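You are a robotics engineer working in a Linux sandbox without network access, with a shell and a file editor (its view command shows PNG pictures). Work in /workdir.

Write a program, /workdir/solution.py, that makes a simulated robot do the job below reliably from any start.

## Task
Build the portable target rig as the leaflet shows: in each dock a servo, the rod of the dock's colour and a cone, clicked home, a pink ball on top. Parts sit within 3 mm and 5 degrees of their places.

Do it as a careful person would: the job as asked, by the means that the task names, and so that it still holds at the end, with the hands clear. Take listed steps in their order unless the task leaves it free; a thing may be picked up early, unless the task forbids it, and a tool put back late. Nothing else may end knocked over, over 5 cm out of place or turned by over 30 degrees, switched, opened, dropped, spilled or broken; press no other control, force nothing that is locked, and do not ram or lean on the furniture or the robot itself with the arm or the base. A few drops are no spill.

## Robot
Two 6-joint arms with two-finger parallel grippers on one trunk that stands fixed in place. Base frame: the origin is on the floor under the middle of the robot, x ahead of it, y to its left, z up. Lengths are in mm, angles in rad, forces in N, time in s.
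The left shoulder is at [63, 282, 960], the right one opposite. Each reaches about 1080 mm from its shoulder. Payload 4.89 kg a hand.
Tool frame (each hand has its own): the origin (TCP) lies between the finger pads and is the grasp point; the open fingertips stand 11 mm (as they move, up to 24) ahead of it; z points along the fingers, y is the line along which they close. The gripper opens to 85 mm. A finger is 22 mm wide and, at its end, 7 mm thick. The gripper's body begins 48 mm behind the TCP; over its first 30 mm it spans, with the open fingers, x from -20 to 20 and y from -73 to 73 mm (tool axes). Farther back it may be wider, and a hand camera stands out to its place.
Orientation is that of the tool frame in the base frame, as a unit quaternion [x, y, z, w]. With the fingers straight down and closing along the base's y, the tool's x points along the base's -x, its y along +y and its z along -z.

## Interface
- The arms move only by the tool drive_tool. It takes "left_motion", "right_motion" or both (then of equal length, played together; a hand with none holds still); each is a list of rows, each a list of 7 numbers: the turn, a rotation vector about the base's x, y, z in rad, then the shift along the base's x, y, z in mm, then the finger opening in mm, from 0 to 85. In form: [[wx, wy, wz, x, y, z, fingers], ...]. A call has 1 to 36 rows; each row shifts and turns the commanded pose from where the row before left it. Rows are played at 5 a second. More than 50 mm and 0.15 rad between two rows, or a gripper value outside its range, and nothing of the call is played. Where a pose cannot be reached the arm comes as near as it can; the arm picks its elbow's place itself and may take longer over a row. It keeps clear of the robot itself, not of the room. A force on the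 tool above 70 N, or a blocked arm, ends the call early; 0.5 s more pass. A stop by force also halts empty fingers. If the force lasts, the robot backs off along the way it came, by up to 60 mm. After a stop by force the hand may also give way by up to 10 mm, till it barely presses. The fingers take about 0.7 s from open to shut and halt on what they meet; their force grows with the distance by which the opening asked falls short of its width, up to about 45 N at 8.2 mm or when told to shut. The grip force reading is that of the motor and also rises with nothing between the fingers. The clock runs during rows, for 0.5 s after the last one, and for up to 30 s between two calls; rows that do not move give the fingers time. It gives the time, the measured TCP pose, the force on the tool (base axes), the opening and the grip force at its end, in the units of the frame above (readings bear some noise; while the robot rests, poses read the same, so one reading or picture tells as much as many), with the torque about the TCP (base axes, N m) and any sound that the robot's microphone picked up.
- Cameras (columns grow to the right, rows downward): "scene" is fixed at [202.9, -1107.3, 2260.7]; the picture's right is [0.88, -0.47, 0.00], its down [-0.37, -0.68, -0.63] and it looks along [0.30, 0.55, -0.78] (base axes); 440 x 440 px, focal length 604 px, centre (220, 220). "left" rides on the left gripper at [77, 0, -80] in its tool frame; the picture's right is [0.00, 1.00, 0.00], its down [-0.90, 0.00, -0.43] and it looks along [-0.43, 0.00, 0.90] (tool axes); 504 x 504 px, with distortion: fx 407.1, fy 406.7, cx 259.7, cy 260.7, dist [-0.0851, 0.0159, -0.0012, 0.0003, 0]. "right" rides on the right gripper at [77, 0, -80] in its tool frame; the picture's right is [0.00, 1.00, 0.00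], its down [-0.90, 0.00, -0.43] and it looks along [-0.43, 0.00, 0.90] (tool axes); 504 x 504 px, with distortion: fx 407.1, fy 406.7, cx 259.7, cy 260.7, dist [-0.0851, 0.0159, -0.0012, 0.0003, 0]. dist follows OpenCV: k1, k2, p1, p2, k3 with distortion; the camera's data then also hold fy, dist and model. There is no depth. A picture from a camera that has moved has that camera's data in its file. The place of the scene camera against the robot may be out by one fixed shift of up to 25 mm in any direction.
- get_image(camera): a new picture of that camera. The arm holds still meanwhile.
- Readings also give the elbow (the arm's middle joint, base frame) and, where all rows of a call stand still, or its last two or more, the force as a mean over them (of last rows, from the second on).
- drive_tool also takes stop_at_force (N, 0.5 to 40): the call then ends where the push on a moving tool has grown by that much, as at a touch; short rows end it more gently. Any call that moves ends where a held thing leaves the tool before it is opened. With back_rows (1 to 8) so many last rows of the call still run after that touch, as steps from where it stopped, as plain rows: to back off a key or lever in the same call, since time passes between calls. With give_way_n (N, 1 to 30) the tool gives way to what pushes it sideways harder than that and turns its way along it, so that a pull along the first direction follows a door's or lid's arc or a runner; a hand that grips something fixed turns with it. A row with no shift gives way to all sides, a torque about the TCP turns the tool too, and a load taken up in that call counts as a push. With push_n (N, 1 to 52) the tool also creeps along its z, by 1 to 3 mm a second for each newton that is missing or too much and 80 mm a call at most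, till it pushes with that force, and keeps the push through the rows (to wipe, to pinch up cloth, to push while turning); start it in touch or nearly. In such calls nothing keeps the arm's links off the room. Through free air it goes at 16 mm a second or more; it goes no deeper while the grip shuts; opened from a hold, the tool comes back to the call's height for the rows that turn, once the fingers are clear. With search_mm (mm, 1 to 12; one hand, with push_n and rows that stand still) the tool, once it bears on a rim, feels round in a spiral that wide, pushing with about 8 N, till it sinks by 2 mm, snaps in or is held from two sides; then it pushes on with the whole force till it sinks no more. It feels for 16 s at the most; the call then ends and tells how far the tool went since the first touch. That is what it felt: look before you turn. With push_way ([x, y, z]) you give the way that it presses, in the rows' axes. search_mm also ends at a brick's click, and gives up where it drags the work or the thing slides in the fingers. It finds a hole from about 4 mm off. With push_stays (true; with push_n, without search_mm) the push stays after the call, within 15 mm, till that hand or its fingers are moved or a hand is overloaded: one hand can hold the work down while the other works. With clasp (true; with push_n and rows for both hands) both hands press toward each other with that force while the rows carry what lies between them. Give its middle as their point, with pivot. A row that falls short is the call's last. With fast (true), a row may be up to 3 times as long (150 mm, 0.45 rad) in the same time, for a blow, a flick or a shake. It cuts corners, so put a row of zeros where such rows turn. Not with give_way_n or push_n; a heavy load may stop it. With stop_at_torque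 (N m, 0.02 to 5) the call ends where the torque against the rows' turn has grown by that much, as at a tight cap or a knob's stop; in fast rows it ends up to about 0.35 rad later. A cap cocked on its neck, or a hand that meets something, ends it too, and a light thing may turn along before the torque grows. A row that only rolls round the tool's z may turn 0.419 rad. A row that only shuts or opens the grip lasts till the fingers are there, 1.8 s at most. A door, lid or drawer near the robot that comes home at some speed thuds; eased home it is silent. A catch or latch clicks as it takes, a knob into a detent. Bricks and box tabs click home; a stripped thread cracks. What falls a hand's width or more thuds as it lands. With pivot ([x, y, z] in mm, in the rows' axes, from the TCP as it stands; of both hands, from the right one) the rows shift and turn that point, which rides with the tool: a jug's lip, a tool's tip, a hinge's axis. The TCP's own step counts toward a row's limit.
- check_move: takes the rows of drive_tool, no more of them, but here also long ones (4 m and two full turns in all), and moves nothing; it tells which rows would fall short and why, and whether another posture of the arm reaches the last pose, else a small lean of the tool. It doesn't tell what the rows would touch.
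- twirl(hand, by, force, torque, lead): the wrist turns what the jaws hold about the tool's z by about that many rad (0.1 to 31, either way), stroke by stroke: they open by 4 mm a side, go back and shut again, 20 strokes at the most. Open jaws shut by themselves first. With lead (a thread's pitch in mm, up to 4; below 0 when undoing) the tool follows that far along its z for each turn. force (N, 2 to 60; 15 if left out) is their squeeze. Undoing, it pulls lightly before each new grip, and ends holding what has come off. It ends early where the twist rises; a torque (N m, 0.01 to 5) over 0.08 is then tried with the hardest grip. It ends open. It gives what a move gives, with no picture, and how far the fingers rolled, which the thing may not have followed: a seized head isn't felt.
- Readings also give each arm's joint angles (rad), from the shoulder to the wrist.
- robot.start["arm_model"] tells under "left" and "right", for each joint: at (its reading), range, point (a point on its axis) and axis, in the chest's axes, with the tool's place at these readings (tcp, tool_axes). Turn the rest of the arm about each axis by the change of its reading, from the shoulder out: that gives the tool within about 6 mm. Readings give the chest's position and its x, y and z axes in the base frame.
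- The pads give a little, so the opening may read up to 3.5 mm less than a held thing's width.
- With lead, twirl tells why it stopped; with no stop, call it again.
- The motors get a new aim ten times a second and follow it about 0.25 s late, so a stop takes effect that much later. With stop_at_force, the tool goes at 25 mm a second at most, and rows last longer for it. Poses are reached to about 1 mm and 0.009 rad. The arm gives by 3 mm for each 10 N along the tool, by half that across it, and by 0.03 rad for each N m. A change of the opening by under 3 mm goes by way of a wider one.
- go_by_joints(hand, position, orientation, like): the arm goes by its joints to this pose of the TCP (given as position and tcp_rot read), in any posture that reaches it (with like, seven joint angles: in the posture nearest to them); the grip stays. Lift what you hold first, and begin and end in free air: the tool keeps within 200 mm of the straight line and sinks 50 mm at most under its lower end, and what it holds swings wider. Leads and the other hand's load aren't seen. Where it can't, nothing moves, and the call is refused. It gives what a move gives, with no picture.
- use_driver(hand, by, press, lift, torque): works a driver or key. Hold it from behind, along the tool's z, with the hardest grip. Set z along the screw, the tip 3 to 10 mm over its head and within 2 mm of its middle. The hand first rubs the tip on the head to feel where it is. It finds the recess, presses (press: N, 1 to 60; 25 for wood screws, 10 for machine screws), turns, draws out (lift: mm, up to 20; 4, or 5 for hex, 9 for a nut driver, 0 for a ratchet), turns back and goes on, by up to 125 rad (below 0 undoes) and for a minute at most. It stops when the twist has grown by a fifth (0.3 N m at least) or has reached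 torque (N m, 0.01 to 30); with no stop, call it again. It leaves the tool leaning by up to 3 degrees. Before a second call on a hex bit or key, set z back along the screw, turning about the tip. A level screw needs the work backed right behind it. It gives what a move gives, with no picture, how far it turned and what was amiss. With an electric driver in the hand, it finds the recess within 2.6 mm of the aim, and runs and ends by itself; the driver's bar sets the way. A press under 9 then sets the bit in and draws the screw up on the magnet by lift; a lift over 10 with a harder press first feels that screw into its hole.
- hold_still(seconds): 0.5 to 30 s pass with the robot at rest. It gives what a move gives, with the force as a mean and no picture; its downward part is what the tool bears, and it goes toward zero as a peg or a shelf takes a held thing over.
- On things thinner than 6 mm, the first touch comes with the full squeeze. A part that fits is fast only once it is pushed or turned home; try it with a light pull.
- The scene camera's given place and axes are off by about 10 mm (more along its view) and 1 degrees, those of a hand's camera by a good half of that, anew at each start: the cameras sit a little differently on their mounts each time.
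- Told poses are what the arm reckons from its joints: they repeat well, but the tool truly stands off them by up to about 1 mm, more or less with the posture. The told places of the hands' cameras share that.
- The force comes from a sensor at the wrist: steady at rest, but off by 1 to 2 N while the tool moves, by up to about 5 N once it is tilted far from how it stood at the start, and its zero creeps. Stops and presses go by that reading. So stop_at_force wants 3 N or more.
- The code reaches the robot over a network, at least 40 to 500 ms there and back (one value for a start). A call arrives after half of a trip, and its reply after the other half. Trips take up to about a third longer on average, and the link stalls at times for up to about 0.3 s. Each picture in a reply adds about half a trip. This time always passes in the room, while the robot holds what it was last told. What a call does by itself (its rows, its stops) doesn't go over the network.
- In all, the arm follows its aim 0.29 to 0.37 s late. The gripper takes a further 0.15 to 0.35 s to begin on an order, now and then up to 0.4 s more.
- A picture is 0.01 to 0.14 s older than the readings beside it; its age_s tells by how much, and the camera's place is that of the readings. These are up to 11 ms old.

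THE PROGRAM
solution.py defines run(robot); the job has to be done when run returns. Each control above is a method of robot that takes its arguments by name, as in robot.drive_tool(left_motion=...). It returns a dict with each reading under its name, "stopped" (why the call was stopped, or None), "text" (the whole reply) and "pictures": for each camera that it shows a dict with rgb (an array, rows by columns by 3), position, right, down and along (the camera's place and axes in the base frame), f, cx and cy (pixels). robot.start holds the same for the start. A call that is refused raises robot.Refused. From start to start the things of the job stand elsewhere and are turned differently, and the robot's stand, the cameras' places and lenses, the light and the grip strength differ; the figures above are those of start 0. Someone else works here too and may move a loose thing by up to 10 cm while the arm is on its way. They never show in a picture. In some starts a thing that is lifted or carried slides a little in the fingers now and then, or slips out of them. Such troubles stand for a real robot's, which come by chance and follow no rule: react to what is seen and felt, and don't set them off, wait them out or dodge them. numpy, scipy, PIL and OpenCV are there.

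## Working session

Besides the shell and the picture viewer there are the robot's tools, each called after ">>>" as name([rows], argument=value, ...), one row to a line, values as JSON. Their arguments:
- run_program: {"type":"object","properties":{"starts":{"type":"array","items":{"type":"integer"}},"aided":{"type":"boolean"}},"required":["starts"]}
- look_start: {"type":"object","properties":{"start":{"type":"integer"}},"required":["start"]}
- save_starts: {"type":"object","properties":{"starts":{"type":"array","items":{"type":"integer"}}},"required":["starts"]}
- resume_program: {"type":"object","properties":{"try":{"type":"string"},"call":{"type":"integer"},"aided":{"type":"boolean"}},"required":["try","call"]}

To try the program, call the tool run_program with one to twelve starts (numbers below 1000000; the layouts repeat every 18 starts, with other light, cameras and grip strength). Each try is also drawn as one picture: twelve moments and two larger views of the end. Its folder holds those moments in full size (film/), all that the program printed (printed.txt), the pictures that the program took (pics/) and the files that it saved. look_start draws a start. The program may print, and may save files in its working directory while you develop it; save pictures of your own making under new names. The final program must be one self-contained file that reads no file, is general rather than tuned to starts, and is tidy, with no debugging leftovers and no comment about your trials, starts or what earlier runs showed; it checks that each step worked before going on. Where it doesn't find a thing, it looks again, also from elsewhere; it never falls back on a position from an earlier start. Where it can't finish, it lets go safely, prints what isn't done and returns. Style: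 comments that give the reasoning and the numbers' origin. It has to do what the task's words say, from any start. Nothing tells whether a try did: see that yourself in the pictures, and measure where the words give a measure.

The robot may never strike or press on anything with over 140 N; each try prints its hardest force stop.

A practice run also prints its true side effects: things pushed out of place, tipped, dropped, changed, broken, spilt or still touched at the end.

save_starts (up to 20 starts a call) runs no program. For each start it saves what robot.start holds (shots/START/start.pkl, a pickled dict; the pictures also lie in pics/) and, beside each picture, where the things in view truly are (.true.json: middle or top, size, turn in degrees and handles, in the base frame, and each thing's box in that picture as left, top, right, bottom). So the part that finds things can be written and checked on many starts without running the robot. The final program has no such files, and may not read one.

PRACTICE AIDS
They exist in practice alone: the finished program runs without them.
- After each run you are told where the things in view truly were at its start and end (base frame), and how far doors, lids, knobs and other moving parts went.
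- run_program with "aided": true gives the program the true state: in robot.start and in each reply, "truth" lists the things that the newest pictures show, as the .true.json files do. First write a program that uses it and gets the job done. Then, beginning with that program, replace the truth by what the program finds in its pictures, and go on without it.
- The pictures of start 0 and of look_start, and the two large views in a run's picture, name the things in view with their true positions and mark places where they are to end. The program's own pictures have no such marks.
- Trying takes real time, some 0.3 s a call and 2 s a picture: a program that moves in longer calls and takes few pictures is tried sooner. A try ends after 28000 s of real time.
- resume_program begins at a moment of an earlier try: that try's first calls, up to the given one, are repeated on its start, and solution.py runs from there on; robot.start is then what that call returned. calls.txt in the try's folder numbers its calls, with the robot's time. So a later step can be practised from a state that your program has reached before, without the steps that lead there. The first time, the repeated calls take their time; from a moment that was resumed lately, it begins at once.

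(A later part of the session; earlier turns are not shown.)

```bash
cd /workdir && cat src/40_arm.py src/45_grips.py src/47_plan.py
```

```text
# ---------------------------------------------------------------------------
# Arm kinematics and keeping clear
# ---------------------------------------------------------------------------
HANDS = {"left": 1, "right": -1}


def cross(a, b):
    return np.stack([a[..., i] * b[..., j] - a[..., j] * b[..., i] for i, j in ((1, 2), (2, 0), (0, 1))], -1)


def dot(a, b):
    return (a * b).sum(-1)


class Arm:
    """Closed-form model of one arm, elbow up, with its lengths taken from robot.start["arm_model"].

    Angles: heading of the arm's plane, shoulder (from upright), elbow (from straight),
    wrist pitch (from level), wrist lean (out of the plane), roll of the tool."""

    # The joints' ranges less a margin; the elbow keeps 6 mm of reach in hand, and the lean
    # stays well away from 90 degrees, where the wrist is singular.
    LOW = np.array([-1.7, -0.9, 0.24, -1.3, -1.2, -2.95])
    HIGH = np.array([1.7, 1.5, 2.5, 1.6, 1.2, 2.95])

    def __init__(self, hand, start):
        model = start["arm_model"][hand]
        base, _, _, elbow, wrist, lean, roll = np.array(model["point"], float)
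        across, pitch_axis = np.array(model["axis"][1]), np.array(model["axis"][5])
        self.side = HANDS[hand]
        self.base = base + start["chest position"]
        self.upper, self.fore = (norm(np.cross(v, across)) for v in (elbow - base, wrist - elbow))
        self.offset = (lean - base) @ across
        self.knuckle = abs((roll - lean) @ pitch_axis)
        self.tool = norm(np.array(model["tcp"]) - lean - pitch_axis * ((roll - lean) @ pitch_axis))

    def solve(self, Ts):
        """Angles for a stack of tool poses, and which of the poses can be reached."""
        z, x = Ts[:, :3, 2], Ts[:, :3, 0]
        to = Ts[:, :3, 3] - self.tool * z - self.base
        plane = np.arctan2(to[:, 1], to[:, 0]) - np.arcsin(np.clip(self.offset / norm(to[:, :2], axis=1), -1, 1))
        ahead, across = self.axes(plane)
        knuckle = unit(cross(z, across))
        wrist = to - self.knuckle * knuckle
        out, up = dot(wrist, ahead), wrist[:, 2]
        elbow = np.arccos(np.clip((out ** 2 + up ** 2 - self.upper ** 2 - self.fore ** 2)
                                  / (2 * self.upper * self.fore), -1, 1))
        shoulder = np.arctan2(out, up) - np.arctan2(self.fore * np.sin(elbow), self.upper + self.fore * np.cos(elbow))
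        q = np.c_[plane, shoulder, elbow, np.arctan2(knuckle[:, 2], dot(knuckle, ahead)),
                  np.arcsin(np.clip(dot(z, across), -1, 1)), np.arctan2(dot(cross(-knuckle, x), z), dot(-knuckle, x))]
        return q, ((q > self.LOW) & (q < self.HIGH)).all(1) & (q[:, 1:4].sum(1) < 4.6)

    def strain(self, q):
        """A cost that grows toward the joints' limits, where there is no room left for corrections."""
        spare = np.minimum(q - self.LOW, self.HIGH - q)
        return 3 * (np.maximum(1 - spare / 0.3, 0) ** 2).sum(1) + 0.2 * q[:, 5] ** 2 + 0.7 * q[:, 4] ** 2

    @staticmethod
    def axes(plane):
        c, s = np.cos(plane), np.sin(plane)
        return np.c_[c, s, 0 * c], np.c_[-s, c, 0 * c]

    def place(self, q):
        """Tool poses for a stack of angles, and spheres round the arm's links."""
        ahead, across = self.axes(q[:, 0])
        cos, sin = np.cos(q)[:, :, None], np.sin(q)[:, :, None]
        bend = (q[:, 1] + q[:, 2])[:, None]
        elbow = self.base + self.upper * (sin[:, 1] * ahead + cos[:, 1] * EZ)
        wrist = elbow + self.fore * (np.sin(bend) * ahead + np.cos(bend) * EZ)
        knuckle = cos[:, 3] * ahead + sin[:, 3] * EZ
        z = -cos[:, 4] * cross(knuckle, across) + sin[:, 4] * across
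        x = -cos[:, 5] * knuckle - sin[:, 5] * cross(z, knuckle)
        inner = wrist + self.offset * across
        head = inner + self.knuckle * knuckle
        Ts = np.tile(np.eye(4), (len(q), 1, 1))
        Ts[:, :3] = np.stack([x, cross(z, x), z, head + self.tool * z], -1)
        # Housings: 40 mm round the wrist joints and forearm, 60 mm at the elbow, and 6 mm to spare.
        links = [(elbow, elbow + self.offset * across, 66, 3), (elbow, wrist, 48, 11),
                 (wrist - 0.16 * self.offset * across, inner, 48, 5), (inner - 20 * knuckle, head, 47, 5),
                 (head - 20 * z, head + 70 * z, 47, 4)]
        centres = np.concatenate([np.linspace(a, b, n, axis=1) for a, b, _, n in links], 1)
        return Ts, centres, np.concatenate([np.full(n, r) for _, _, r, n in links])

    def spheres(self, q, carried):
        """Centres and radii of the arm's spheres and of those that its tool carries."""
        Ts, centres, radii = self.place(q)
        moved = carried[:, :3] @ Ts[:, :3, :3].transpose(0, 2, 1) + Ts[:, None, :3, 3]
        return np.concatenate([moved, centres], 1), np.r_[carried[:, 3], radii]


class Room:
    """What there is to bump into: the ground, and parts as (shape, pose)."""

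    FAR = 30.0  # clearances are not told apart beyond this

    def __init__(self, ground, parts):
        self.ground = ground
        self.parts = [(part.shape, inverse(part.T), *part.bounds) for part in parts]

    def clearance(self, centres, radii):
        """The least free distance for each row of spheres."""
        least = np.minimum((self.ground.distance(centres) - radii).min(1), self.FAR)
        flat, flat_radii = centres.reshape(-1, 3), np.tile(radii, len(centres))
        if not self.parts:
            return least
        low_enough = np.flatnonzero(flat[:, 2] - flat_radii < max(high[2] for *_, high in self.parts) + self.FAR)
        for shape, to_part, low, high in self.parts:
            near = low_enough
            for axis in (1, 0, 2):
                value, slack = flat[near, axis], flat_radii[near] + self.FAR
                near = near[(value > low[axis] - slack) & (value < high[axis] + slack)]
            if len(near):
                distance = part_distance(shape, apply(to_part, flat[near])) - flat_radii[near]
                np.minimum.at(least, near // len(radii), distance)
        return least


def line_poses(A, B, step, turn_step=0.1):
    """Poses on the straight way from A (left out) to B."""
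    spin, shift = rotvec(B[:3, :3] @ A[:3, :3].T), B[:3, 3] - A[:3, 3]
    count = int(max(1, np.ceil(norm(shift) / step), np.ceil(norm(spin) / turn_step)))
    return np.array([pose(A[:3, 3] + s * shift, turn(s * spin) @ A[:3, :3]) for s in np.arange(1, count + 1) / count])


def joint_line(arm, a, b, step):
    """Angles from a (left out) to b, so dense that no part of the hand moves by more than about step."""
    Ts = arm.place(np.linspace(a, b, 9))[0]
    travel = norm(np.diff(Ts[:, :3, 3], axis=0), axis=1).max() * 8 + 120 * np.abs(b - a)[3:].sum()
    return np.linspace(a, b, int(np.ceil(travel / step)) + 2)[1:]


def find_way(arm, room, carried, start, goal, margin=14.0):
    """Corner angles of a free way between two sets of angles, or None.

    Lines in joint space cannot leave the arm's range. The way is taken directly, else over raised and
    drawn-back copies of its ends, else over scattered postures. It keeps the margin, except that close
    to an end it may be as tight as that end is."""
    ends = np.array([start, goal])
    end_poses = arm.place(ends)[0]
    end_room = np.minimum(room.clearance(*arm.spheres(ends, carried)) - 1.5, margin)

    def free(a, b):
        q = joint_line(arm, a, b, 12)
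        away = np.abs(q[:, None] - ends).max(2) * 700
        needed = np.minimum(end_room + 0.1 * np.maximum(away - 25, 0), margin).min(1)
        return (room.clearance(*arm.spheres(q, carried)) >= needed).all()

    if free(start, goal):
        return [goal]
    copies = []
    for T in end_poses:
        inward = unit((arm.base - T[:3, 3]) * (1, 1, 0))
        copies += [shifted(T, up * EZ + back * inward) for up in (0, 40, 90, 150, 220, 300) for back in (0, 50, 120, 220)]
        copies += [shifted(T, up * EZ - back * T[:3, 2]) for up in (0, 40) for back in (50, 110)]
    q, reachable = arm.solve(np.array(copies))
    random = np.random.default_rng(0)
    blends = start + (goal - start) * random.random((150, 1))
    scattered = np.clip(blends + random.normal(size=(150, 6)) * (0.2, 0.3, 0.4, 0.3, 0.3, 0.5), arm.LOW, arm.HIGH)
    for extra in (q[reachable], np.vstack([q[reachable], scattered])):
        extra = extra[room.clearance(*arm.spheres(extra, carried)) >= margin]
        nodes = np.vstack([ends, extra])
        at = arm.place(nodes)[0][:, :3, 3]
        cost = norm(at[:, None] - at, axis=2) + 100 * norm(nodes[:, None] - nodes, axis=2) + 40
        cost[0, 1] = cost[1, 0] = 0
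        checked = set()
        # Lazy search: take the cheapest way, check its legs, drop one that is blocked, and again.
        for _ in range(250):
            before = dijkstra(cost, indices=0, return_predecessors=True)[1]
            way = [1]
            while before[way[-1]] >= 0:
                way.append(before[way[-1]])
            if len(way) == 1:
                break
            for a, b in zip(way[1:], way):
                if (a, b) not in checked and not free(nodes[a], nodes[b]):
                    cost[a, b] = cost[b, a] = 0
                    break
                checked.add((a, b))
            else:
                return list(nodes[way[-2::-1]])
    return None


def aimed(target, distance, azimuth, pitch, roll=0.0):
    """The tool pose whose camera looks at target from that far, pitch degrees off straight down."""
    along = turn(rad(azimuth) * EZ) @ turn(-rad(pitch) * EY) @ -EZ
    R = turn(rad(azimuth) * EZ) @ swing(FINGERS_DOWN @ CAMERA_IN_TOOL[:3, 2], turn(-rad(pitch) * EY) @ -EZ)
    R = turn(rad(roll) * along) @ R @ FINGERS_DOWN
    return pose(np.asarray(target, float) - distance * along - R @ CAMERA_IN_TOOL[:3, 3], R)


# ---------------------------------------------------------------------------
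# Choosing grips
# ---------------------------------------------------------------------------
# T is the tool's pose in the part's frame; width is the part's between the pads.
Grip = namedtuple("Grip", "T width cost")
FINGER_ROOM, BACK_OFF = 8.0, 70.0
# How far a part must rise to be well clear of a hole, a dock or a socket.
LIFT = {"servo": 30.0, "rod": 42.0, "cone": 36.0, "ball": 40.0}


def opening_for(grip):
    return min(grip.width + 2 * FINGER_ROOM, FULL_GAP)


def shut_gap(shape, grip):
    return BALL_SQUEEZED if shape == "ball" else grip.width


def backed(tools, mm):
    return tools @ pose(-mm * EZ)


def raised(tools, mm):
    return pose(mm * EZ) @ tools


@cache
def grips(shape):
    """The ways to hold a part, with the tool tilted against the part's axis.

    Best is a tilt of about 25 degrees with the camera beneath: it then sees the part and its seat from the side."""
    usual = (-56, -48, -40, -30, -15, 0, 12, 24, 32, 40, 48, 56, 64)
    steep, over = (-90, -75, 75, 90), (-120, -105, 105, 120)
    # Height of the pinch on the axis, width, how far the fingertips reach past it, azimuths, tilts, cost.
    if shape == "servo":
        ways = [(36, 26.8, 12, [0], usual, 0), (45, 47.8, 14, [90], usual, 0),
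                (36, 26.8, 12, [0], steep, 1), (45, 47.8, 9, [90], steep + (-60, 60), 1),
                (78, 15.5, 8, range(0, 180, 15), (-48, -32, 24, 32, 40, 48, 56), 4)]
    elif shape == "cone":
        ways = [(53.7, 2 * CONE_R, 15, [0], usual, 0), (53.7, 2 * CONE_R, 8, [0], (-60, -45, 40, 52, 64) + steep + over, 1)]
    elif shape == "ball":
        ways = [(0, 2 * BALL_R, 11, [0], [0], 0)]
    else:
        top = ROD_LENGTH[shape]
        ways = [(43, 13, 12, [0], usual, 0), (max(top - 60, 72), 8, 12, [0], usual, 0.7),
                (top - 22, 8, 12, [0], usual, 1.5)]
        # For a rod that lies: the fingertips' lower corners reach only 4.8 mm past the sleeve's axis.
        ways += [(43, 13, (4.8 - 11 * np.cos(rad(tilt))) / np.sin(rad(abs(tilt))), [0], [tilt], 3)
                 for tilt in steep + (-60, 45, 52, 60)]
    found = []
    for height, width, depth, azimuths, tilts, cost in ways:
        for azimuth, tilt in itertools.product(azimuths, tilts):
            R = turn(rad(azimuth) * EZ) @ turn(-rad(tilt) * EY) @ FINGERS_DOWN
            grip = Grip(pose(height * EZ - (fingertip(width) - depth) * R[:, 2], R), width,
                        cost + min(((abs(tilt) - 25) / 30) ** 2, 2.5) + (tilt < 0))
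            spheres = hand_spheres(opening_for(grip))
            on_the_way = apply(grip.T, spheres[:, :3] - np.arange(0, BACK_OFF, 10)[:, None, None] * EZ)
            if (part_distance(shape, on_the_way) - spheres[:, 3]).min() > 2:
                found.append(grip)
    return found


@cache
def symmetries(shape):
    """Turns of a part that leave it as it is, and what each costs: a ball is best taken from above."""
    about_z = [turn(a * EZ) for a in np.arange(0, 2 * np.pi, np.pi if shape == "servo" else np.pi / 12)]
    tilts = (-45, -30, -15, 0, 12, 24, 32, 40, 48, 56) if shape == "ball" else (0,)
    turns = [(pose(R=R @ turn(-rad(tilt) * EY)), ((abs(tilt) - 15) / 30) ** 2 + (tilt < 0))
             for R in about_z for tilt in tilts]
    return np.array([T for T, _ in turns]), np.array([cost for _, cost in turns])


def carried_spheres(shape, grip):
    part = BEADS[shape]
    return np.vstack([hand_spheres(shut_gap(shape, grip)), np.c_[apply(inverse(grip.T), part[:, :3]), part[:, 3]]])


def rate(arm, room, shape, grip, T):
    """What it costs to use a grip on a part at T (inf if it cannot be done), and T turned by the best symmetry.

    Taking and putting are the same way, run in opposite directions: the open hand goes along its own axis,
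    and the shut hand straight up or down."""
    turns, cost = symmetries(shape)
    poses, lift = T @ turns, LIFT[kind_of(shape)]
    tools, wide, shut = poses @ grip.T, hand_spheres(opening_for(grip)), hand_spheres(shut_gap(shape, grip))
    stops = [(tools, wide), (backed(tools, BACK_OFF), wide), (raised(tools, lift), carried_spheres(shape, grip)),
             (tools, shut), (raised(tools, lift / 2), shut), *((backed(tools, mm), wide) for mm in (15, 32, 50))]
    left, least, strain = np.arange(len(tools)), np.full(len(tools), room.FAR), np.zeros(len(tools))
    for at, spheres in stops:
        q, reachable = arm.solve(at[left])
        left, q = left[reachable], q[reachable]
        if len(left):
            least[left] = np.minimum(least[left], room.clearance(*arm.spheres(q, spheres)))
            strain[left] = np.maximum(strain[left], arm.strain(q))
            left = left[least[left] > 0.8]
        if not len(left):
            return np.inf, T
    total = cost[left] + strain[left] + 24 / np.minimum(least[left], 15)
    return total.min(), poses[left[total.argmin()]]


# ---------------------------------------------------------------------------
# Planning: which part goes where next, and with which hand and grip
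# ---------------------------------------------------------------------------
# start is the part's pose, turned by a symmetry so that start @ grip.T is the tool's pose.
Move = namedtuple("Move", "cost hand part start grip goal")
# A take that costs more than this is cramped: under about 4 mm of room, or at the end of the arm's reach.
EASY = 8.0


def cheapest(moves):
    return sorted(moves, key=lambda move: move.cost)


class Planner:
    """Plans for one state of the table."""

    def __init__(self, arms, ground, parts):
        self.arms, self.ground, self.parts = arms, ground, parts
        self.loose = [part for part in parts if not part.dock]
        self.known_takes = {}

    def open_seats(self, kind):
        done = [part.dock for part in self.parts if part.kind == kind]
        return [seated(kind, dock, self.ground.plate) for dock in DOCK_AT if dock not in done]

    def ready_seats(self, kind):
        """The open seats that have their part of the kind before in place."""
        under = KINDS[KINDS.index(kind) - 1]
        return [seat for seat in self.open_seats(kind)
                if kind == "servo" or any(part.dock == seat.dock and part.kind == under for part in self.parts)]

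    def room(self, without, extra=()):
        return Room(self.ground, [part for part in self.parts if part not in without] + list(extra))

    def later_room(self, kind):
        """The room as it will be when all parts of this kind, and of those before it, are fitted."""
        kinds = KINDS[:KINDS.index(kind) + 1]
        return self.room([part for part in self.loose if part.kind in kinds],
                         [seat for earlier in kinds for seat in self.open_seats(earlier)])

    def takes_in(self, room, part):
        """All ways to take a part, as moves without a goal, the best first."""
        rated = [(rate(arm, room, part.shape, grip, part.T), hand, grip)
                 for hand, arm in self.arms.items() for grip in grips(part.shape)]
        return cheapest(Move(cost + grip.cost, hand, part, start, grip, None)
                        for (cost, start), hand, grip in rated if cost < np.inf)

    def takes(self, part):
        if part not in self.known_takes:
            self.known_takes[part] = self.takes_in(self.room([part]), part)
        return self.known_takes[part]

    def moves_to(self, goal, takes, room):
        """The best two of those takes that also let the part be put at a goal."""
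        moves = []
        for take in takes:
            if len(moves) < 2 or take.cost < moves[1].cost - 2:
                cost = rate(self.arms[take.hand], room, goal.shape, take.grip, goal.T)[0]
                if cost < np.inf:
                    moves = cheapest(moves + [take._replace(cost=take.cost + cost, goal=goal)])
        return moves[:2]

    def fittings(self, kind):
        """Moves that fit a part of this kind. The far seats come first: they are hard to reach over the near ones."""
        parts = [part for part in self.loose if part.kind == kind]
        side = np.sign(sum(part.middle[1] - self.ground.plate[1, 3] for part in parts))
        for seat in sorted(self.ready_seats(kind), key=lambda seat: side * seat.T[1, 3] - 0.5 * seat.T[0, 3]):
            yield from cheapest(move for part in parts if part.shape == seat.shape
                                for move in self.moves_to(seat, self.takes(part), self.room([part])))[:4]

    def is_awkward(self, part):
        """Whether a part stands where the towers will, or where they will wall it in."""
        towers = [seated(kind, dock, self.ground.plate) for kind in KINDS for dock in DOCK_AT]
        if min(gap_between(part, tower) for tower in towers) < 25:
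            return True
        later = self.takes_in(self.later_room(part.kind), part)
        return not later or later[0].cost > EASY + 3 * (part.lean > 0.1)

    def spots(self, part):
        """Places on the bare table where a part could be put down, the roomy and near ones first."""
        ground, others = self.ground, [other.middle[:2] for other in self.parts if other is not part]
        xy = ground.xy[::12, ::12].reshape(-1, 2)
        edge = ground.read(ground.away_from(~ground.bare), xy)
        crowd = norm(xy[:, None] - np.reshape(others, (-1, 2)), axis=2).min(1, initial=200)
        cost = (0.1 * norm(xy - part.middle[:2], axis=1) + 0.3 * np.abs(xy[:, 0] - 720)
                - np.minimum(edge, 70) - np.minimum(crowd, 120))
        usable = np.flatnonzero((edge > 36) & (crowd > 72))
        chosen = []
        for at in xy[usable[np.argsort(cost[usable])]]:
            if all(norm(at - other) > 60 for other in chosen):
                chosen.append(at)
        return [Part(part.shape, T) for at in chosen[:20] for T in resting_poses(part, at)]

    def clearings(self, part):
        """Moves that put a part down where it is easy to take and to fit from, now and later."""
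        room, later = self.room([part]), self.later_room(part.kind)
        seats = [seat for seat in self.open_seats(part.kind) if seat.shape == part.shape]
        for spot in self.spots(part):
            moves = self.moves_to(spot, self.takes(part), room)
            if moves:
                onward = [take for take in self.takes_in(later, spot) if take.cost < EASY + 3 * (spot.lean > 0.1)]
                fitting_room = self.room([other for other in self.loose if other.kind == part.kind])
                if any(self.moves_to(seat, onward, fitting_room) for seat in seats):
                    yield from moves

    def moves(self, kind, tidy):
        """What can be done toward fitting the next part of a kind, in the order of preference."""
        if tidy:
            for part in self.loose:
                if part.kind in ("cone", "ball") and part.kind != kind and self.takes(part) and self.is_awkward(part):
                    yield from self.clearings(part)
        yield from self.fittings(kind)
        # No direct way: put a part down to take it anew, or else clear what is next to a part or a seat.
        wanted = [part for part in self.loose if part.kind == kind]
        places = np.array([part.middle[:2] for part in wanted + self.open_seats(kind)])
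        near = [part for part in self.loose if part.kind not in (kind, "rod")
                and norm(places - part.middle[:2], axis=1).min() < 150]
        for part in wanted + sorted(near, key=lambda part: norm(places - part.middle[:2], axis=1).min()):
            yield from self.clearings(part)


def resting_poses(part, at):
    """How a part may be put down on the table: upright if it can stand, and on its side if it lies now or is a rod."""
    turns = [turn(rad(yaw) * EZ) for yaw in {"servo": (0, 45, 90, 135), "rod": ()}.get(part.kind, (0,))]
    if part.kind == "rod" or (part.kind == "cone" and part.lean > 0.5):
        # A cone lies on its foot and its rim, 71.5 degrees from upright; a rod lies on its sleeve.
        turns += [turn(rad(yaw) * EZ) @ turn(rad(-90 if part.kind == "rod" else -71.5) * EY) for yaw in (0, 60, -60, 120, -120)]
    poses = [pose(np.r_[at, 0] - R @ middle_of(part.shape), R) for R in turns]
    return [shifted(T, (TABLE_Z - Part(part.shape, T).bounds[0][2]) * EZ) for T in poses]
```

```bash
cd /workdir && cat src/50_hands.py src/60_finding.py src/65_close.py x_debug.py
```

```text
# ---------------------------------------------------------------------------
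# Driving the arms
# ---------------------------------------------------------------------------
ROW_MM, ROW_RAD, ROWS_A_CALL = 46.0, 0.14, 36


class Hand:
    """One arm with its gripper and camera. Both hands share the newest readings."""

    def __init__(self, name, robot, readings):
        self.name, self.robot, self.readings = name, robot, readings
        self.arm, self.camera, self.side = Arm(name, robot.start), Camera(), HANDS[name]
        self.opening, self.clicked = FULL_GAP, False

    def read(self, key):
        return np.asarray(self.readings[f"{self.name}_{key}"], float)

    @property
    def tool(self):
        return pose(self.read("position"), Rotation.from_quat(self.read("tcp_rot")).as_matrix())

    @property
    def gap(self):
        return float(np.clip(self.read("finger_gap"), 0, FULL_GAP))

    @property
    def angles(self):
        return self.arm.solve(self.tool[None])[0][0]

    def play(self, rows, **options):
        """Play rows of turn and shift, in as many calls as it takes; return why they were stopped, if they were."""
        rows = [[*map(float, row), float(self.opening)] for row in rows]
        for first in range(0, len(rows), ROWS_A_CALL):
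            reply = self.robot.drive_tool(**{f"{self.name}_motion": rows[first:first + ROWS_A_CALL]}, **options)
            self.readings.update(reply)
            self.clicked |= "snap" in str(reply.get("heard"))
            if reply["stopped"]:
                break
        return reply["stopped"]

    def follow(self, chain, **options):
        """Go from pose to pose, a row each, and let the arm catch up for one more row."""
        rows = [np.r_[rotvec(B[:3, :3] @ A[:3, :3].T), B[:3, 3] - A[:3, 3]] for A, B in zip(chain, chain[1:])]
        return self.play(rows + [np.zeros(6)], **options)

    def move(self, corners, step=ROW_MM, **options):
        """Go along straight lines. Rows are relative, so the first corner stands for where the tool is now."""
        lines = [line_poses(A, B, step, ROW_RAD) for A, B in zip(corners, corners[1:])]
        return self.follow([corners[0], *np.vstack(lines)], **options)

    def travel(self, corners):
        """Go along straight lines in joint space."""
        chain = [self.tool]
        for a, b in zip([self.angles, *corners], corners):
            dense = self.arm.place(joint_line(self.arm, a, b, 4))[0]
            for T in dense[:-1]:
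                step = twist_between(chain[-1], T)
                if norm(step[3:]) > ROW_MM - 6 or norm(step[:3]) > ROW_RAD - 0.035:
                    chain.append(T)
            chain.append(dense[-1])
        return self.follow(chain)

    def wait(self, rows=1, **options):
        return self.play([np.zeros(6)] * rows, **options)

    def set_fingers(self, opening):
        self.opening = opening
        return self.wait()

    def look(self):
        picture = self.robot.get_image(camera=self.name)["pictures"][self.name]
        return View(picture, self.camera, self.gap)


# ---------------------------------------------------------------------------
# Finding the parts
# ---------------------------------------------------------------------------
PART_COUNT = {"servo": 5, "cone": 5, "ball": 5, **dict.fromkeys(ROD_LENGTH, 1)}
CELL = 4.0


def views_of(point, views, most):
    """The nearest views that show a point."""
    shown = [view for view in views if view.shows(point)]
    return sorted(shown, key=lambda view: norm(view.T[:3, 3] - point))[:most]


def evidence(view, ground):
    """For each pixel and each of SIGNS: 1 where it shows, -1 where not, 0 where the picture cannot tell."""
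    uv = np.mgrid[0:view.size[1]:4, 0:view.size[0]:4][::-1].transpose(1, 2, 0) + 1.5
    on_table = ground.read(ground.table, view.on_plane(uv, TABLE_Z)).reshape(uv.shape[:2])
    shown = 2 * view.signs(ground.plate) - 1
    # The floor is as dark as the parts, and a ball may hide a black part.
    shown[cv2.resize(on_table.astype(np.float32), view.size) < 0.99, 0] = 0
    shown[view.mask("pink") > 0, 0] = 0
    return np.pad((shown * view.open[..., None])[1:-1, 1:-1], ((1, 1), (1, 1), (0, 0)))


def read_pixels(image, uv, sign):
    u, v = (np.clip(np.rint(uv[..., k]), 0, image.shape[1 - k] - 1).astype(int) for k in (0, 1))
    return image[v, u, sign]


def marked_cells(shown, ground, wanted):
    """For each of SIGNS the cells over the table in whose direction most views show it (none for white: that is all)."""
    xy = ground.xy[::2, ::2][wanted[::2, ::2]]
    layers = []
    for z in np.arange(TABLE_Z + 3, TABLE_Z + 100, CELL):
        cells = np.c_[xy, np.full(len(xy), z)]
        total = sum(read_pixels(image, view.project(cells), slice(None)).astype(np.float32) for view, image in shown.items())
        layers.append([cells[(total[:, sign] > 1.2) & (name != "white")] for sign, name in enumerate(SIGNS)])
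    return [np.vstack(marked) for marked in zip(*layers)]


def rest_turns(shape):
    """The ways in which a part can come to rest."""
    def round_z(R, count, span=2 * np.pi):
        return [turn(span * k / count * EZ) @ R for k in range(count)]

    if shape == "ball":
        return [np.eye(3)]
    if shape == "cone":
        return [np.eye(3), turn(np.pi * EX)] + round_z(turn(rad(68) * EX), 16)
    if shape == "servo":
        return round_z(np.eye(3), 8, np.pi) + round_z(turn(rad(90) * EX), 16) + round_z(turn(rad(80) * EY), 16)
    return [np.eye(3)] + round_z(turn(rad(90) * EX), 60)


@cache
def faces(shape, direction):
    """Points on a 4 mm lattice that look black or coloured from a direction, and the sign of each."""
    middle, toward = middle_of(shape), unit(np.array(direction) + 1e-3)
    reach = max(middle[2], BALL_R) + 16
    lattice = np.mgrid[-reach:reach:CELL, -reach:reach:CELL, 0:1].reshape(3, -1).T
    eye = middle + 500 * toward
    rays = unit(middle + lattice @ (swing(EZ, toward) @ turn(0.4 * EZ)).T - eye)
    depth, colour, _ = cast(eye, rays, [Body(SOLIDS[shape], np.eye(4))])
    hit, sign = np.nonzero(norm(colour[:, None] - [LOOKS[name] for name in SIGNS], axis=2) < 0.01)
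    return eye + rays[hit] * depth[hit, None], sign


def anchor(shape):
    """A point of a part that shows the same sign from nearly all sides, and that sign."""
    if shape in HUES:
        return 41 * EZ, SIGNS.index(shape)
    return {"servo": 73, "cone": 42, "ball": 0, "white": 70}[shape] * EZ, SIGNS.index("pink" if shape == "ball" else "black")


def proposals(shape, cells, shown, ground):
    """(area, part) for resting parts that account for a good deal of what the views show."""
    point, sign = anchor(shape)
    tiles, tile_of = np.unique(cells[sign][:, :2] // 48, axis=0, return_inverse=True)
    rests = [(R, Part(shape, pose(-R @ point, R)).bounds[0][2]) for R in rest_turns(shape)]
    found = []
    for tile in range(len(tiles)):
        anchors = cells[sign][tile_of.ravel() == tile]
        middle, level = anchors.mean(0), ground.read(ground.height, anchors).max()
        views = views_of(middle, shown, 5)
        shifts = [view.project(anchors) - view.project(middle) for view in views]
        for R, below in rests:
            gap = anchors[:, 2] + below - TABLE_Z
            resting = np.flatnonzero((gap > (-14 if shape == "ball" else -3)) & (gap < min(level, RACK_H) + 3))
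            if len(resting) and len(views) > 1:
                score, most = 0.0, 0
                for view, shift in zip(views, shifts):
                    points, signs = faces(shape, tuple(np.rint(4 * unit((view.T[:3, 3] - middle) @ R))))
                    uv = view.project(middle + (points - point) @ R.T)
                    score = score + read_pixels(shown[view], uv + shift[resting, None], signs).sum(1, dtype=float)
                    most += len(points)
                if score.max() > {"cone": 0.3, "ball": 0.3, "servo": -0.05, "white": 0.15}.get(shape, -0.2) * most:
                    found.append((score.max() / len(views), Part(shape, pose(anchors[resting[score.argmax()]] - R @ point, R))))
    return found


def filling(part, views, others, plate):
    """How many of a part's points that are not hidden look as they should, and how many there are."""
    right = total = 0.0
    for view in views:
        eye = view.T[:3, 3]
        points, signs = faces(part.shape, tuple(np.rint(8 * unit((eye - part.middle) @ part.T[:3, :3]))))
        points = apply(part.T, points)
        uv = view.project(points)
        seen = (view.within(uv) & (view.sample(view.open, uv) > 0)
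                & (cast(eye, unit(points - eye), others)[0] > norm(points - eye, axis=1)))
        right, total = right + read_pixels(view.signs(plate), uv, signs)[seen].sum(dtype=float), total + seen.sum()
    return right, total


def judge(part, result, views, others, plate):
    """A fit's merit: the share of its edges that are found times the share of its faces that look right."""
    right, total = filling(part, views, others, plate)
    return result.quality * right / (total + 5)


def is_gone(part, views, others, plate):
    """Whether the views show a good piece of the part's place, and no part there."""
    right, total = filling(part, views, others, plate)
    return total > 25 and right < 0.35 * total


def overlap(a, b):
    """Whether two parts would have to share space."""
    if norm(a.middle - b.middle) > 150:
        return False
    return (part_distance(b.shape, apply(inverse(b.T) @ a.T, BEADS[a.shape][:, :3])) < 2).mean() > 0.2


def settled(part, ground):
    """A part that seems to lean a little stands upright, and one that lies touches the ground."""
    if part.lean > 0.1:
        lowest = part.corners[part.corners[:, 2].argmin()]
        gap = lowest[2] - TABLE_Z - ground.read(ground.height, lowest)
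        return Part(part.shape, shifted(part.T, -gap * (abs(gap) < 3) * EZ))
    R = swing(part.T[:3, 2], EZ) @ part.T[:3, :3]
    return Part(part.shape, pose(part.middle - R @ middle_of(part.shape), R))


def find_parts(views, ground, known, seats):
    """The parts that the views show on the ground or in open seats, other than the known ones.

    A wrong guess has a merit of under 0.4; a rod, which is glossy and thin, seldom gets more than 0.7."""
    shown = {view: evidence(view, ground) for view in views}
    # A ball may have rolled into the gap beside the table.
    cells = marked_cells(shown, ground, ground.grown(ground.table, 60) & ground.grown(ground.height < ground.TALL, 30))
    for part in known:
        cells = [c[part_distance(part.shape, apply(inverse(part.T), c)) > 5] for c in cells]
    wanted = {shape: count - sum(part.shape == shape for part in known) for shape, count in PART_COUNT.items()}
    queue = [entry for shape in wanted if wanted[shape] > 0 for entry in proposals(shape, cells, shown, ground)]
    queue += [(0, Part(seat.shape, raised(seat.T, up))) for seat in seats for up in (0, 6) if wanted[seat.shape] > 0]
    tried, results, sure = [], [], list(known)
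    for _, guess in sorted(queue, key=lambda entry: -entry[0]):
        alike = sum(other.shape == guess.shape and abs(other.lean - guess.lean) < 0.3
                    and norm(other.middle - guess.middle) < 30 for other in tried)
        if (alike >= 3
                or sum(part.shape == guess.shape for part in sure) >= PART_COUNT[guess.shape]
                or any(overlap(guess, part) for part in sure)):
            continue
        tried.append(guess)
        seen_by = views_of(guess.middle, views, 7)
        others = ground.bodies + [part.body for part in sure if norm(part.middle - guess.middle) < 200]
        spread = np.r_[[1e-4 if guess.kind == "ball" else 0.15] * 3, [5] * 3]
        result = fit(guess.body.solids, guess.T, spread, pose(guess.middle), seen_by, others, (6, 5, 4, 3, 2, 2))
        part = Part(guess.shape, result.T)
        merit = judge(part, result, seen_by, others, ground.plate)
        results.append((merit, part))
        if merit > (0.55 if part.kind == "rod" else 0.65) and not any(overlap(part, other) for other in sure):
            sure.append(part)
    found = []
    for merit, part in sorted(results, key=lambda entry: -entry[0]):
        if (merit > (0.3 if part.shape in HUES else 0.42) and wanted[part.shape] > 0
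                and not any(overlap(part, other) for other in [*known, *found])):
            wanted[part.shape] -= 1
            found.append(part)
    find_parts.results = results
    return [settled(part, ground) for part in found]


# ---------------------------------------------------------------------------
# Close looks
# ---------------------------------------------------------------------------
WIDE_REACHES = (22, 16, 11, 7, 5, 3, 2)


def without_spin(part, T):
    """A round part's pose T, turned back about its axis to match the part's pose: that turn cannot be seen."""
    if part.kind == "servo":
        return T
    R = part.T[:3, :3]
    return pose(T[:3, 3], R if part.kind == "ball" else swing(R[:, 2], T[:3, 2]) @ R)


def measure(part, spread, about, view, others, plate, reaches=(8, 5, 3, 3, 2)):
    """A part as one view shows it, with the merit of that fit."""
    spread = np.multiply(spread, [1e-3] * 3 + [1] * 3) if part.kind == "ball" else spread
    result = fit(part.body.solids, part.T, spread, about, [view], others, reaches)
    seen = Part(part.shape, without_spin(part, result.T), part.dock)
    return judge(seen, result, [view], others + view.fingers(), plate), seen


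def measure_resting(part, view, others, plate):
    """A loose part near where it is expected. It may have shifted or turned, but it keeps its height."""
    tip = 0.004 if part.lean < 0.1 else 0.04
    near = measure(part, (tip, tip, 0.06, 2, 2, 1.2), pose(part.middle), view, others, plate)
    if near[0] > 0.55:
        return near
    wide = measure(part, (tip, tip, 0.2, 6, 6, 1.2), pose(part.middle), view, others, plate, WIDE_REACHES)
    return max(near, wide, key=lambda entry: entry[0])


def measure_held(shape, grip, view, others, plate):
    """A held part. The pads fix it across their faces; along them it may have slid down, or turned."""
    shape = "squeezed ball" if shape == "ball" else shape
    part = Part(shape, view.tool @ inverse(grip.T))
    pinch = backed(view.tool, 12 - fingertip(grip.width))
    fits = [measure(part, (0.008, 0.015, 0.008, 1.0, 0.4, 1.0), pinch, view, others, plate)]
    if fits[0][0] < 0.6:
        for down, tip in itertools.product((0, 6, 14), (0, -0.2, 0.2) if part.kind != "ball" else (0,)):
            slid = Part(shape, raised(twisted(pinch, (0, tip, 0, 0, 0, 0)) @ inverse(pinch) @ part.T, -down))
            fits.append(measure(slid, (0.02, 0.15, 0.02, 6, 0.5, 6), pinch, view, others, plate, WIDE_REACHES))
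    # A slide is believed only where it explains the picture clearly better.
    return max(fits, key=lambda entry: entry[0] + 0.1 * (entry is fits[0]))
import pickle, time, traceback
LOG = []
_last = {}
def fmt(x):
    if isinstance(x, np.ndarray):
        if x.shape == (6,): x = x * [57.3, 57.3, 57.3, 1, 1, 1]
        return '[' + ' '.join('%.1f' % v for v in x.ravel()) + ']'
    if isinstance(x, (float, np.floating)): return '%.2f' % x
    if isinstance(x, Move):
        return '%s %s(%d,%d,%d l%d)->%s cost %.1f tilt %d w%d' % (x.hand, x.part.shape, *x.part.middle, np.degrees(x.part.lean), x.goal.dock or fmt(x.goal.middle), x.cost, np.degrees(np.arctan2(-x.grip.T[2, 0], -x.grip.T[2, 2])).round(), x.grip.width)
    if isinstance(x, View): return '#%d' % x.number
    if isinstance(x, (Part, Body)): return ''
    return str(x)
_f = open('log.txt', 'w')
def note(*words):
    job = _last['job']
    _f.write('%6.1f ' % job.hands['left'].readings['t'] + ' '.join(map(fmt, words)) + '\n'); _f.flush()
    views = [w for w in words if isinstance(w, View)]
    if views:
        seen = [(w.shape, w.T) if isinstance(w, Part) else ('plate', w.T) for w in words if isinstance(w, (Part, Body))]
        LOG.append(dict(tag=words[0], view=views[0].number, seen=seen, text=' '.join(map(fmt, words)), parts=[(p.shape, p.T, p.dock) for p in job.parts], plate=job.ground.plate))
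VIEWS = []
_look = Hand.look
def look(self):
    v = _look(self); v.number = len(VIEWS); VIEWS.append(dict(gap=v.gap, hand=self.name)); return v
Hand.look = look
_play = Hand.play
def play(self, rows, **o):
    r = _play(self, rows, **o)
    extra = {k: v for k, v in self.readings.items() if 'out of reach' in k}
    for k in extra: del self.readings[k]
    heard = self.readings.pop('heard', None)
    if extra or (r and 'as much as was asked' not in r) or heard not in (None, 'snap'): note('  !', self.name, self.tool[:3, 3], (r or '')[:110], extra, heard)
    return r
Hand.play = play
_init = Job.__init__
def init(self, robot): _init(self, robot); _last['job'] = self
Job.__init__ = init
_print = print
def print(*a):
    _print(*[str(x)[:110] for x in a]); note('PRINT', *map(str, a))
_run = run
def run(robot):
    t = time.process_time()
    try: _run(robot)
    except Exception: _print(traceback.format_exc()[-1500:])
    job = _last['job']
    import resource; _print('cpu %.0f views %d MB %d' % (time.process_time() - t, len(VIEWS), resource.getrusage(0).ru_maxrss / 1000))
    pickle.dump(dict(log=LOG, views=VIEWS, cams={n: (h.camera.mount, h.camera.zoom, h.camera.grey) for n, h in job.hands.items()}, parts=[(p.shape, p.T, p.dock) for p in job.parts], plate=job.ground and job.ground.plate), open('dump.pkl', 'wb'))
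```

```bash
cd /workdir && grep -n "ball" runs/011_start0/log.txt | head -80 | cut -c1-200; echo ------; grep -n "ball" runs/011_start1/log.txt | head -50 | cut -c1-200
```

```text
3:  72.2 found ball [642.9 -397.5 768.1] 0.00
5:  72.2 found ball [717.9 -555.0 768.9] 0.00
6:  72.2 found ball [980.0 19.2 769.0] 0.00
9:  72.2 found ball [661.4 -288.5 768.2] 0.00
10:  72.2 found ball [1003.2 -188.0 768.7] 0.00
156: 580.6 move left ball(661,-288,768 l0)->red cost 8.4 tilt 0 w58
164: 611.7 move right ball(717,-554,768 l0)->blue cost 10.9 tilt 0 w58
172: 637.5 move right ball(642,-397,768 l0)->yellow cost 8.3 tilt 0 w58
180: 662.9 move right ball(1003,-188,768 l0)->green cost 9.3 tilt 0 w58
188: 692.1 move left ball(980,19,769 l0)->white cost 15.0 tilt 0 w58
201: 729.1 PRINT the ball could not be put in its place
203: 751.0 move left ball(979,20,768 l0)->white cost 13.9 tilt 0 w58
216: 785.0 PRINT the ball could not be put in its place
218: 806.4 move left ball(979,22,768 l0)->white cost 13.8 tilt 0 w58
231: 839.8 PRINT the ball could not be put in its place
233: 861.0 move left ball(978,22,768 l0)->white cost 13.8 tilt 0 w58
246: 895.3 PRINT the ball could not be put in its place
248: 916.7 move left ball(978,23,768 l0)->white cost 13.8 tilt 0 w58
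261: 950.6 PRINT the ball could not be put in its place
263: 972.8 move left ball(972,26,768 l0)->white cost 14.4 tilt 0 w58
276:1007.8 PRINT the ball could not be put in its place
278:1029.1 move left ball(966,29,768 l0)->white cost 14.3 tilt 0 w58
291:1062.3 PRINT the ball could not be put in its place
293:1083.6 move left ball(959,31,768 l0)->white cost 32.0 tilt 0 w58
296:1098.7 PRINT the fingers did not get the ball
297:1109.3 found ball [956.0 30.1 768.9] 0.00
299:1114.0 move left ball(955,30,768 l0)->white cost 33.9 tilt 0 w58
312:1151.2 PRINT the ball could not be put in its place
314:1172.4 move left ball(955,31,768 l0)->white cost 26.8 tilt 0 w58
327:1208.3 PRINT the ball could not be put in its place
329:1230.1 move left ball(947,33,768 l0)->white cost 34.4 tilt 0 w58
342:1269.5 PRINT the ball could not be put in its place
------
2:  76.1 found ball [671.8 -135.0 769.1] 0.00
3:  76.1 found ball [972.0 -194.1 769.1] 0.00
4:  76.1 found ball [781.3 -568.5 769.1] 0.00
7:  76.1 found ball [656.9 -233.2 768.6] 0.00
18:  76.1 found ball [612.8 -414.5 769.7] 0.00
157: 594.3 move left ball(671,-135,769 l0)->red cost 7.4 tilt 0 w58
165: 620.5 move left ball(656,-233,768 l0)->blue cost 10.4 tilt 0 w58
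173: 652.3 move right ball(612,-414,769 l0)->yellow cost 8.0 tilt 0 w58
176: 664.5 PRINT the fingers did not get the ball
177: 678.2 found ball [613.2 -415.4 769.9] 0.00
179: 678.2 move right ball(613,-415,769 l0)->yellow cost 8.0 tilt 0 w58
182: 691.9 PRINT the fingers did not get the ball
183: 704.8 found ball [613.4 -416.3 770.0] 0.00
185: 704.8 move right ball(613,-416,770 l0)->yellow cost 7.9 tilt 0 w58
188: 718.2 PRINT the fingers did not get the ball
189: 731.5 found ball [613.9 -416.8 769.9] 0.00
191: 731.5 move right ball(613,-416,769 l0)->yellow cost 8.0 tilt 0 w58
194: 744.9 PRINT the fingers did not get the ball
195: 757.8 found ball [614.1 -417.8 770.0] 0.00
197: 757.8 move right ball(614,-417,769 l0)->yellow cost 8.0 tilt 0 w58
205: 783.1 move right ball(781,-568,769 l0)->green cost 8.6 tilt 0 w58
213: 810.2 move right ball(971,-194,769 l0)->white cost 7.8 tilt 0 w58
216: 823.9 PRINT the fingers did not get the ball
217: 842.8 found ball [973.1 -193.9 769.2] 0.00
219: 848.5 move right ball(973,-193,769 l0)->white cost 7.7 tilt 0 w58
222: 862.5 PRINT the fingers did not get the ball
223: 881.2 found ball [974.0 -193.5 769.2] 0.00
225: 886.8 move right ball(974,-193,769 l0)->white cost 7.7 tilt 0 w58
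228: 900.6 PRINT the fingers did not get the ball
229: 920.3 found ball [974.6 -192.6 769.4] 0.00
231: 926.0 move right ball(974,-192,769 l0)->white cost 7.7 tilt 0 w58
234: 939.8 PRINT the fingers did not get the ball
235: 954.1 found ball [975.7 -192.5 769.6] 0.00
237: 959.5 move right ball(975,-192,769 l0)->white cost 7.7 tilt 0 w58
240: 973.4 PRINT the fingers did not get the ball
241: 992.2 found ball [976.8 -192.0 769.4] 0.00
243: 997.9 move right ball(976,-192,769 l0)->white cost 7.7 tilt 0 w58
246:1011.8 PRINT the fingers did not get the ball
247:1030.2 found ball [978.0 -191.7 769.2] 0.00
249:1035.8 move right ball(977,-191,769 l0)->white cost 7.7 tilt 0 w58
252:1050.0 PRINT the fingers did not get the ball
253:1069.1 found ball [979.0 -191.4 769.2] 0.00
255:1074.8 move right ball(979,-191,769 l0)->white cost 7.7 tilt 0 w58
258:1088.7 PRINT the fingers did not get the ball
259:1104.2 found ball [980.6 -191.5 768.9] 0.00
261:1109.7 move right ball(980,-191,768 l0)->white cost 7.8 tilt 0 w58
264:1123.5 PRINT the fingers did not get the ball
265:1142.2 found ball [981.4 -190.9 769.1] 0.00
267:1147.8 move right ball(981,-190,769 l0)->white cost 7.8 tilt 0 w58
270:1161.4 PRINT the fingers did not get the ball
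```

```bash
cd /workdir && sed -n 156,216p runs/011_start0/log.txt | cut -c1-220; echo ------; sed -n 157,224p runs/011_start1/log.txt | cut -c1-220
```

```text
 580.6 move left ball(661,-288,768 l0)->red cost 8.4 tilt 0 w58
 586.2 take #92  0.85 [0.0 0.0 0.0 0.4 -0.0 0.1]
 591.7 shut 37.70 58.00
 594.2 held #93  0.61 [0.0 -0.0 0.0 0.4 0.2 -3.6] 37.70
 599.4 held #94  0.66 [0.0 -0.0 -0.0 0.1 0.1 0.0] 37.70
 599.4 seat #94  0.75 [-0.0 0.0 0.0 0.0 0.0 -0.0]
 604.2 set [0.2 -0.3 -1.0] [-0.9 0.2 0.0]
 607.8 after #95  0.85 [0.0 0.0 0.0 0.1 -0.0 -0.1]
 611.7 move right ball(717,-554,768 l0)->blue cost 10.9 tilt 0 w58
 614.5 take #96  0.87 [0.0 0.0 0.0 -0.6 -0.1 0.0]
 620.3 shut 37.40 58.00
 622.9 held #97  0.58 [-0.0 0.0 -0.0 0.3 0.0 -4.6] 37.40
 628.6 held #98  0.65 [-0.0 -0.0 0.0 0.0 0.0 0.0] 37.40
 628.6 seat #98  0.86 [-0.0 0.0 -0.0 0.4 -0.3 0.0]
 633.5 set [0.0 -0.8 -1.6] [-3.0 0.7 -0.3]
 637.5 after #99  0.78 [0.0 0.0 0.0 -0.1 0.4 -0.0]
 637.5 move right ball(642,-397,768 l0)->yellow cost 8.3 tilt 0 w58
 642.1 take #100  0.88 [0.0 0.0 0.0 -0.2 0.2 0.1]
 647.9 shut 37.70 58.00
 650.5 held #101  0.69 [0.0 0.0 0.0 0.6 0.0 -4.2] 37.70
 654.5 held #102  0.64 [-0.0 0.0 -0.0 0.0 0.0 0.0] 37.70
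 654.5 seat #102  0.79 [-0.0 0.0 0.0 0.3 -0.2 -0.0]
 659.4 set [0.3 -0.5 -1.8] [-2.3 0.9 -0.9]
 662.9 after #103  0.80 [0.0 0.0 0.0 -0.3 0.1 -0.1]
 662.9 move right ball(1003,-188,768 l0)->green cost 9.3 tilt 0 w58
 667.2 take #104  0.83 [0.0 0.0 0.0 -0.1 0.9 0.1]
 673.0 shut 37.70 58.00
 675.6 held #105  0.53 [0.0 -0.0 0.0 0.9 0.1 -4.0] 37.70
 679.6 held #106  0.62 [-0.0 0.0 -0.0 0.1 0.0 0.0] 37.70
 679.6 seat #106  0.84 [-0.0 0.0 0.0 0.3 -0.1 -0.0]
 684.4 set [0.3 -0.3 -1.5] [-2.1 0.8 -0.8]
 688.0 after #107  0.72 [0.0 0.0 0.0 -0.5 0.3 -0.1]
 692.1 move left ball(980,19,769 l0)->white cost 15.0 tilt 0 w58
 696.9 take #108  0.79 [0.0 0.0 0.0 -0.4 0.2 -0.2]
 702.5 shut 37.40 58.00
 705.1 held #109  0.44 [0.0 0.0 0.0 -0.1 0.1 -5.9] 37.40
 705.1 held #110  0.45 [-0.0 -0.0 -0.0 0.1 0.1 -0.1] 37.40
 705.1 held #111  0.48 [-0.0 -0.0 0.0 0.0 0.0 -0.1] 37.40
 705.1 held #112  0.48 [0.0 0.0 0.0 0.0 0.0 -0.1] 37.40
 705.1 held #113  0.50 [-0.0 -0.0 -0.0 0.0 0.0 -0.0] 37.40
 705.1 held #114  0.49 [0.0 0.0 0.0 0.0 0.0 -0.0] 37.40
 705.1 held #115  0.51 [0.0 -0.0 0.0 0.0 0.0 -0.0] 37.40
 720.4 held #116  0.46 [0.0 -0.0 0.0 0.0 0.0 -0.0] 37.40
 725.3 set [-0.6 -0.4 -1.2] [-0.9 -0.5 -1.1]
 729.1 after #117  0.81 [0.0 0.0 0.0 -1.7 -0.2 0.9]
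 729.1 PRINT the ball could not be put in its place
 747.5 stock 20
 751.0 move left ball(979,20,768 l0)->white cost 13.9 tilt 0 w58
 755.8 take #123  0.80 [0.0 0.0 0.0 -0.4 -0.2 0.4]
 761.6 shut 37.40 58.00
 764.2 held #124  0.50 [-0.0 -0.0 -0.0 -0.1 0.1 -4.8] 37.40
 764.2 held #125  0.53 [-0.0 0.0 -0.0 0.1 0.1 -0.0] 37.40
 764.2 held #126  0.52 [0.0 -0.0 0.0 0.0 0.0 -0.0] 37.40
 764.2 held #127  0.51 [-0.0 -0.0 -0.0 0.0 0.0 -0.0] 37.40
 764.2 held #128  0.54 [0.0 -0.0 -0.0 0.0 0.0 -0.0] 37.40
 764.2 held #129  0.51 [-0.0 -0.0 0.0 0.0 0.0 -0.0] 37.40
 764.2 held #130  0.51 [-0.0 -0.0 0.0 0.0 0.0 -0.0] 37.40
 776.6 held #131  0.52 [0.0 0.0 -0.0 0.0 0.0 -0.0] 37.40
 781.5 set [-0.1 -0.2 -1.2] [-0.4 -0.1 -0.8]
 785.0 after #132  0.80 [0.0 0.0 0.0 -1.0 0.4 0.8]
 785.0 PRINT the ball could not be put in its place
------
 594.3 move left ball(671,-135,769 l0)->red cost 7.4 tilt 0 w58
 599.1 take #90  0.82 [0.0 0.0 0.0 -0.5 -0.7 0.0]
 605.2 shut 40.30 58.00
 607.8 held #91  0.54 [-0.0 0.0 0.0 -0.4 0.2 -3.1] 37.70
 611.7 held #92  0.65 [-0.0 -0.0 0.0 0.1 0.1 -0.1] 37.70
 611.7 seat #92  0.73 [-0.0 0.0 -0.0 0.0 0.0 -0.0]
 616.8 set [1.0 -0.1 -1.3] [0.3 -0.2 -0.2]
 620.5 after #93  0.83 [0.0 0.0 0.0 -0.1 0.1 -0.0]
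 620.5 move left ball(656,-233,768 l0)->blue cost 10.4 tilt 0 w58
 625.0 take #94  0.82 [0.0 0.0 0.0 -0.1 -0.2 0.1]
 632.0 shut 37.20 58.00
 634.6 held #95  0.65 [0.0 -0.0 0.0 0.3 0.2 -3.8] 37.70
 638.9 held #96  0.65 [-0.0 -0.0 0.0 0.0 0.1 0.0] 37.70
 638.9 seat #96  0.85 [-0.0 0.0 0.0 0.2 -0.2 -0.0]
 644.0 set [0.5 0.3 -1.0] [0.3 0.1 -0.8]
 647.7 after #97  0.76 [0.0 0.0 0.0 -0.2 0.0 0.1]
 652.3 move right ball(612,-414,769 l0)->yellow cost 8.0 tilt 0 w58
 654.9 take #98  0.71 [0.0 0.0 0.0 -0.2 0.1 -0.2]
 660.8 shut 42.40 58.00
 664.5 PRINT the fingers did not get the ball
 678.2 found ball [613.2 -415.4 769.9] 0.00
 678.2 stock 20
 678.2 move right ball(613,-415,769 l0)->yellow cost 8.0 tilt 0 w58
 682.3 take #104  0.70 [0.0 0.0 0.0 -0.4 -0.0 -0.2]
 688.1 shut 42.40 58.00
 691.9 PRINT the fingers did not get the ball
 704.8 found ball [613.4 -416.3 770.0] 0.00
 704.8 stock 20
 704.8 move right ball(613,-416,770 l0)->yellow cost 7.9 tilt 0 w58
 708.6 take #110  0.68 [0.0 0.0 0.0 -0.5 0.1 -0.3]
 714.7 shut 41.10 58.00
 718.2 PRINT the fingers did not get the ball
 731.5 found ball [613.9 -416.8 769.9] 0.00
 731.5 stock 20
 731.5 move right ball(613,-416,769 l0)->yellow cost 8.0 tilt 0 w58
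 735.1 take #116  0.69 [0.0 0.0 0.0 -0.5 -0.0 -0.3]
 741.2 shut 41.60 58.00
 744.9 PRINT the fingers did not get the ball
 757.8 found ball [614.1 -417.8 770.0] 0.00
 757.8 stock 20
 757.8 move right ball(614,-417,769 l0)->yellow cost 8.0 tilt 0 w58
 761.4 take #122  0.68 [0.0 0.0 0.0 -0.3 0.1 -0.3]
 767.4 shut 40.30 58.00
 770.1 held #123  0.64 [0.0 -0.0 0.0 0.4 -0.0 -4.4] 37.70
 774.4 held #124  0.63 [0.0 0.0 -0.0 0.1 -0.0 0.0] 37.70
 774.4 seat #124  0.80 [-0.0 -0.0 -0.0 0.4 -0.3 0.0]
 779.4 set [-0.1 -0.1 -1.6] [-1.1 0.6 0.1]
 783.1 after #125  0.85 [0.0 0.0 0.0 -0.1 0.2 -0.1]
 783.1 move right ball(781,-568,769 l0)->green cost 8.6 tilt 0 w58
 788.1 take #126  0.88 [0.0 0.0 0.0 -0.0 0.2 0.1]
 794.2 shut 40.00 58.00
 796.8 held #127  0.65 [0.0 0.0 0.0 -0.0 -0.0 -4.1] 38.00
 801.4 held #128  0.62 [0.0 0.0 0.0 0.1 -0.0 0.0] 38.00
 801.4 seat #128  0.84 [-0.0 0.0 0.0 0.3 -0.3 0.0]
 806.4 set [-0.2 0.0 -1.7] [-0.7 0.3 -0.1]
 810.2 after #129  0.74 [0.0 0.0 0.0 0.1 0.2 0.0]
 810.2 move right ball(971,-194,769 l0)->white cost 7.8 tilt 0 w58
 814.1 take #130  0.84 [0.0 0.0 0.0 -0.1 0.1 0.0]
 820.2 shut 42.10 58.00
 823.9 PRINT the fingers did not get the ball
 842.8 found ball [973.1 -193.9 769.2] 0.00
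 842.8 stock 20
 848.5 move right ball(973,-193,769 l0)->white cost 7.7 tilt 0 w58
 852.7 take #135  0.82 [0.0 0.0 0.0 -0.1 0.1 -0.0]
 858.8 shut 41.60 58.00
 862.5 PRINT the fingers did not get the ball
 881.2 found ball [974.0 -193.5 769.2] 0.00
 881.2 stock 20
```

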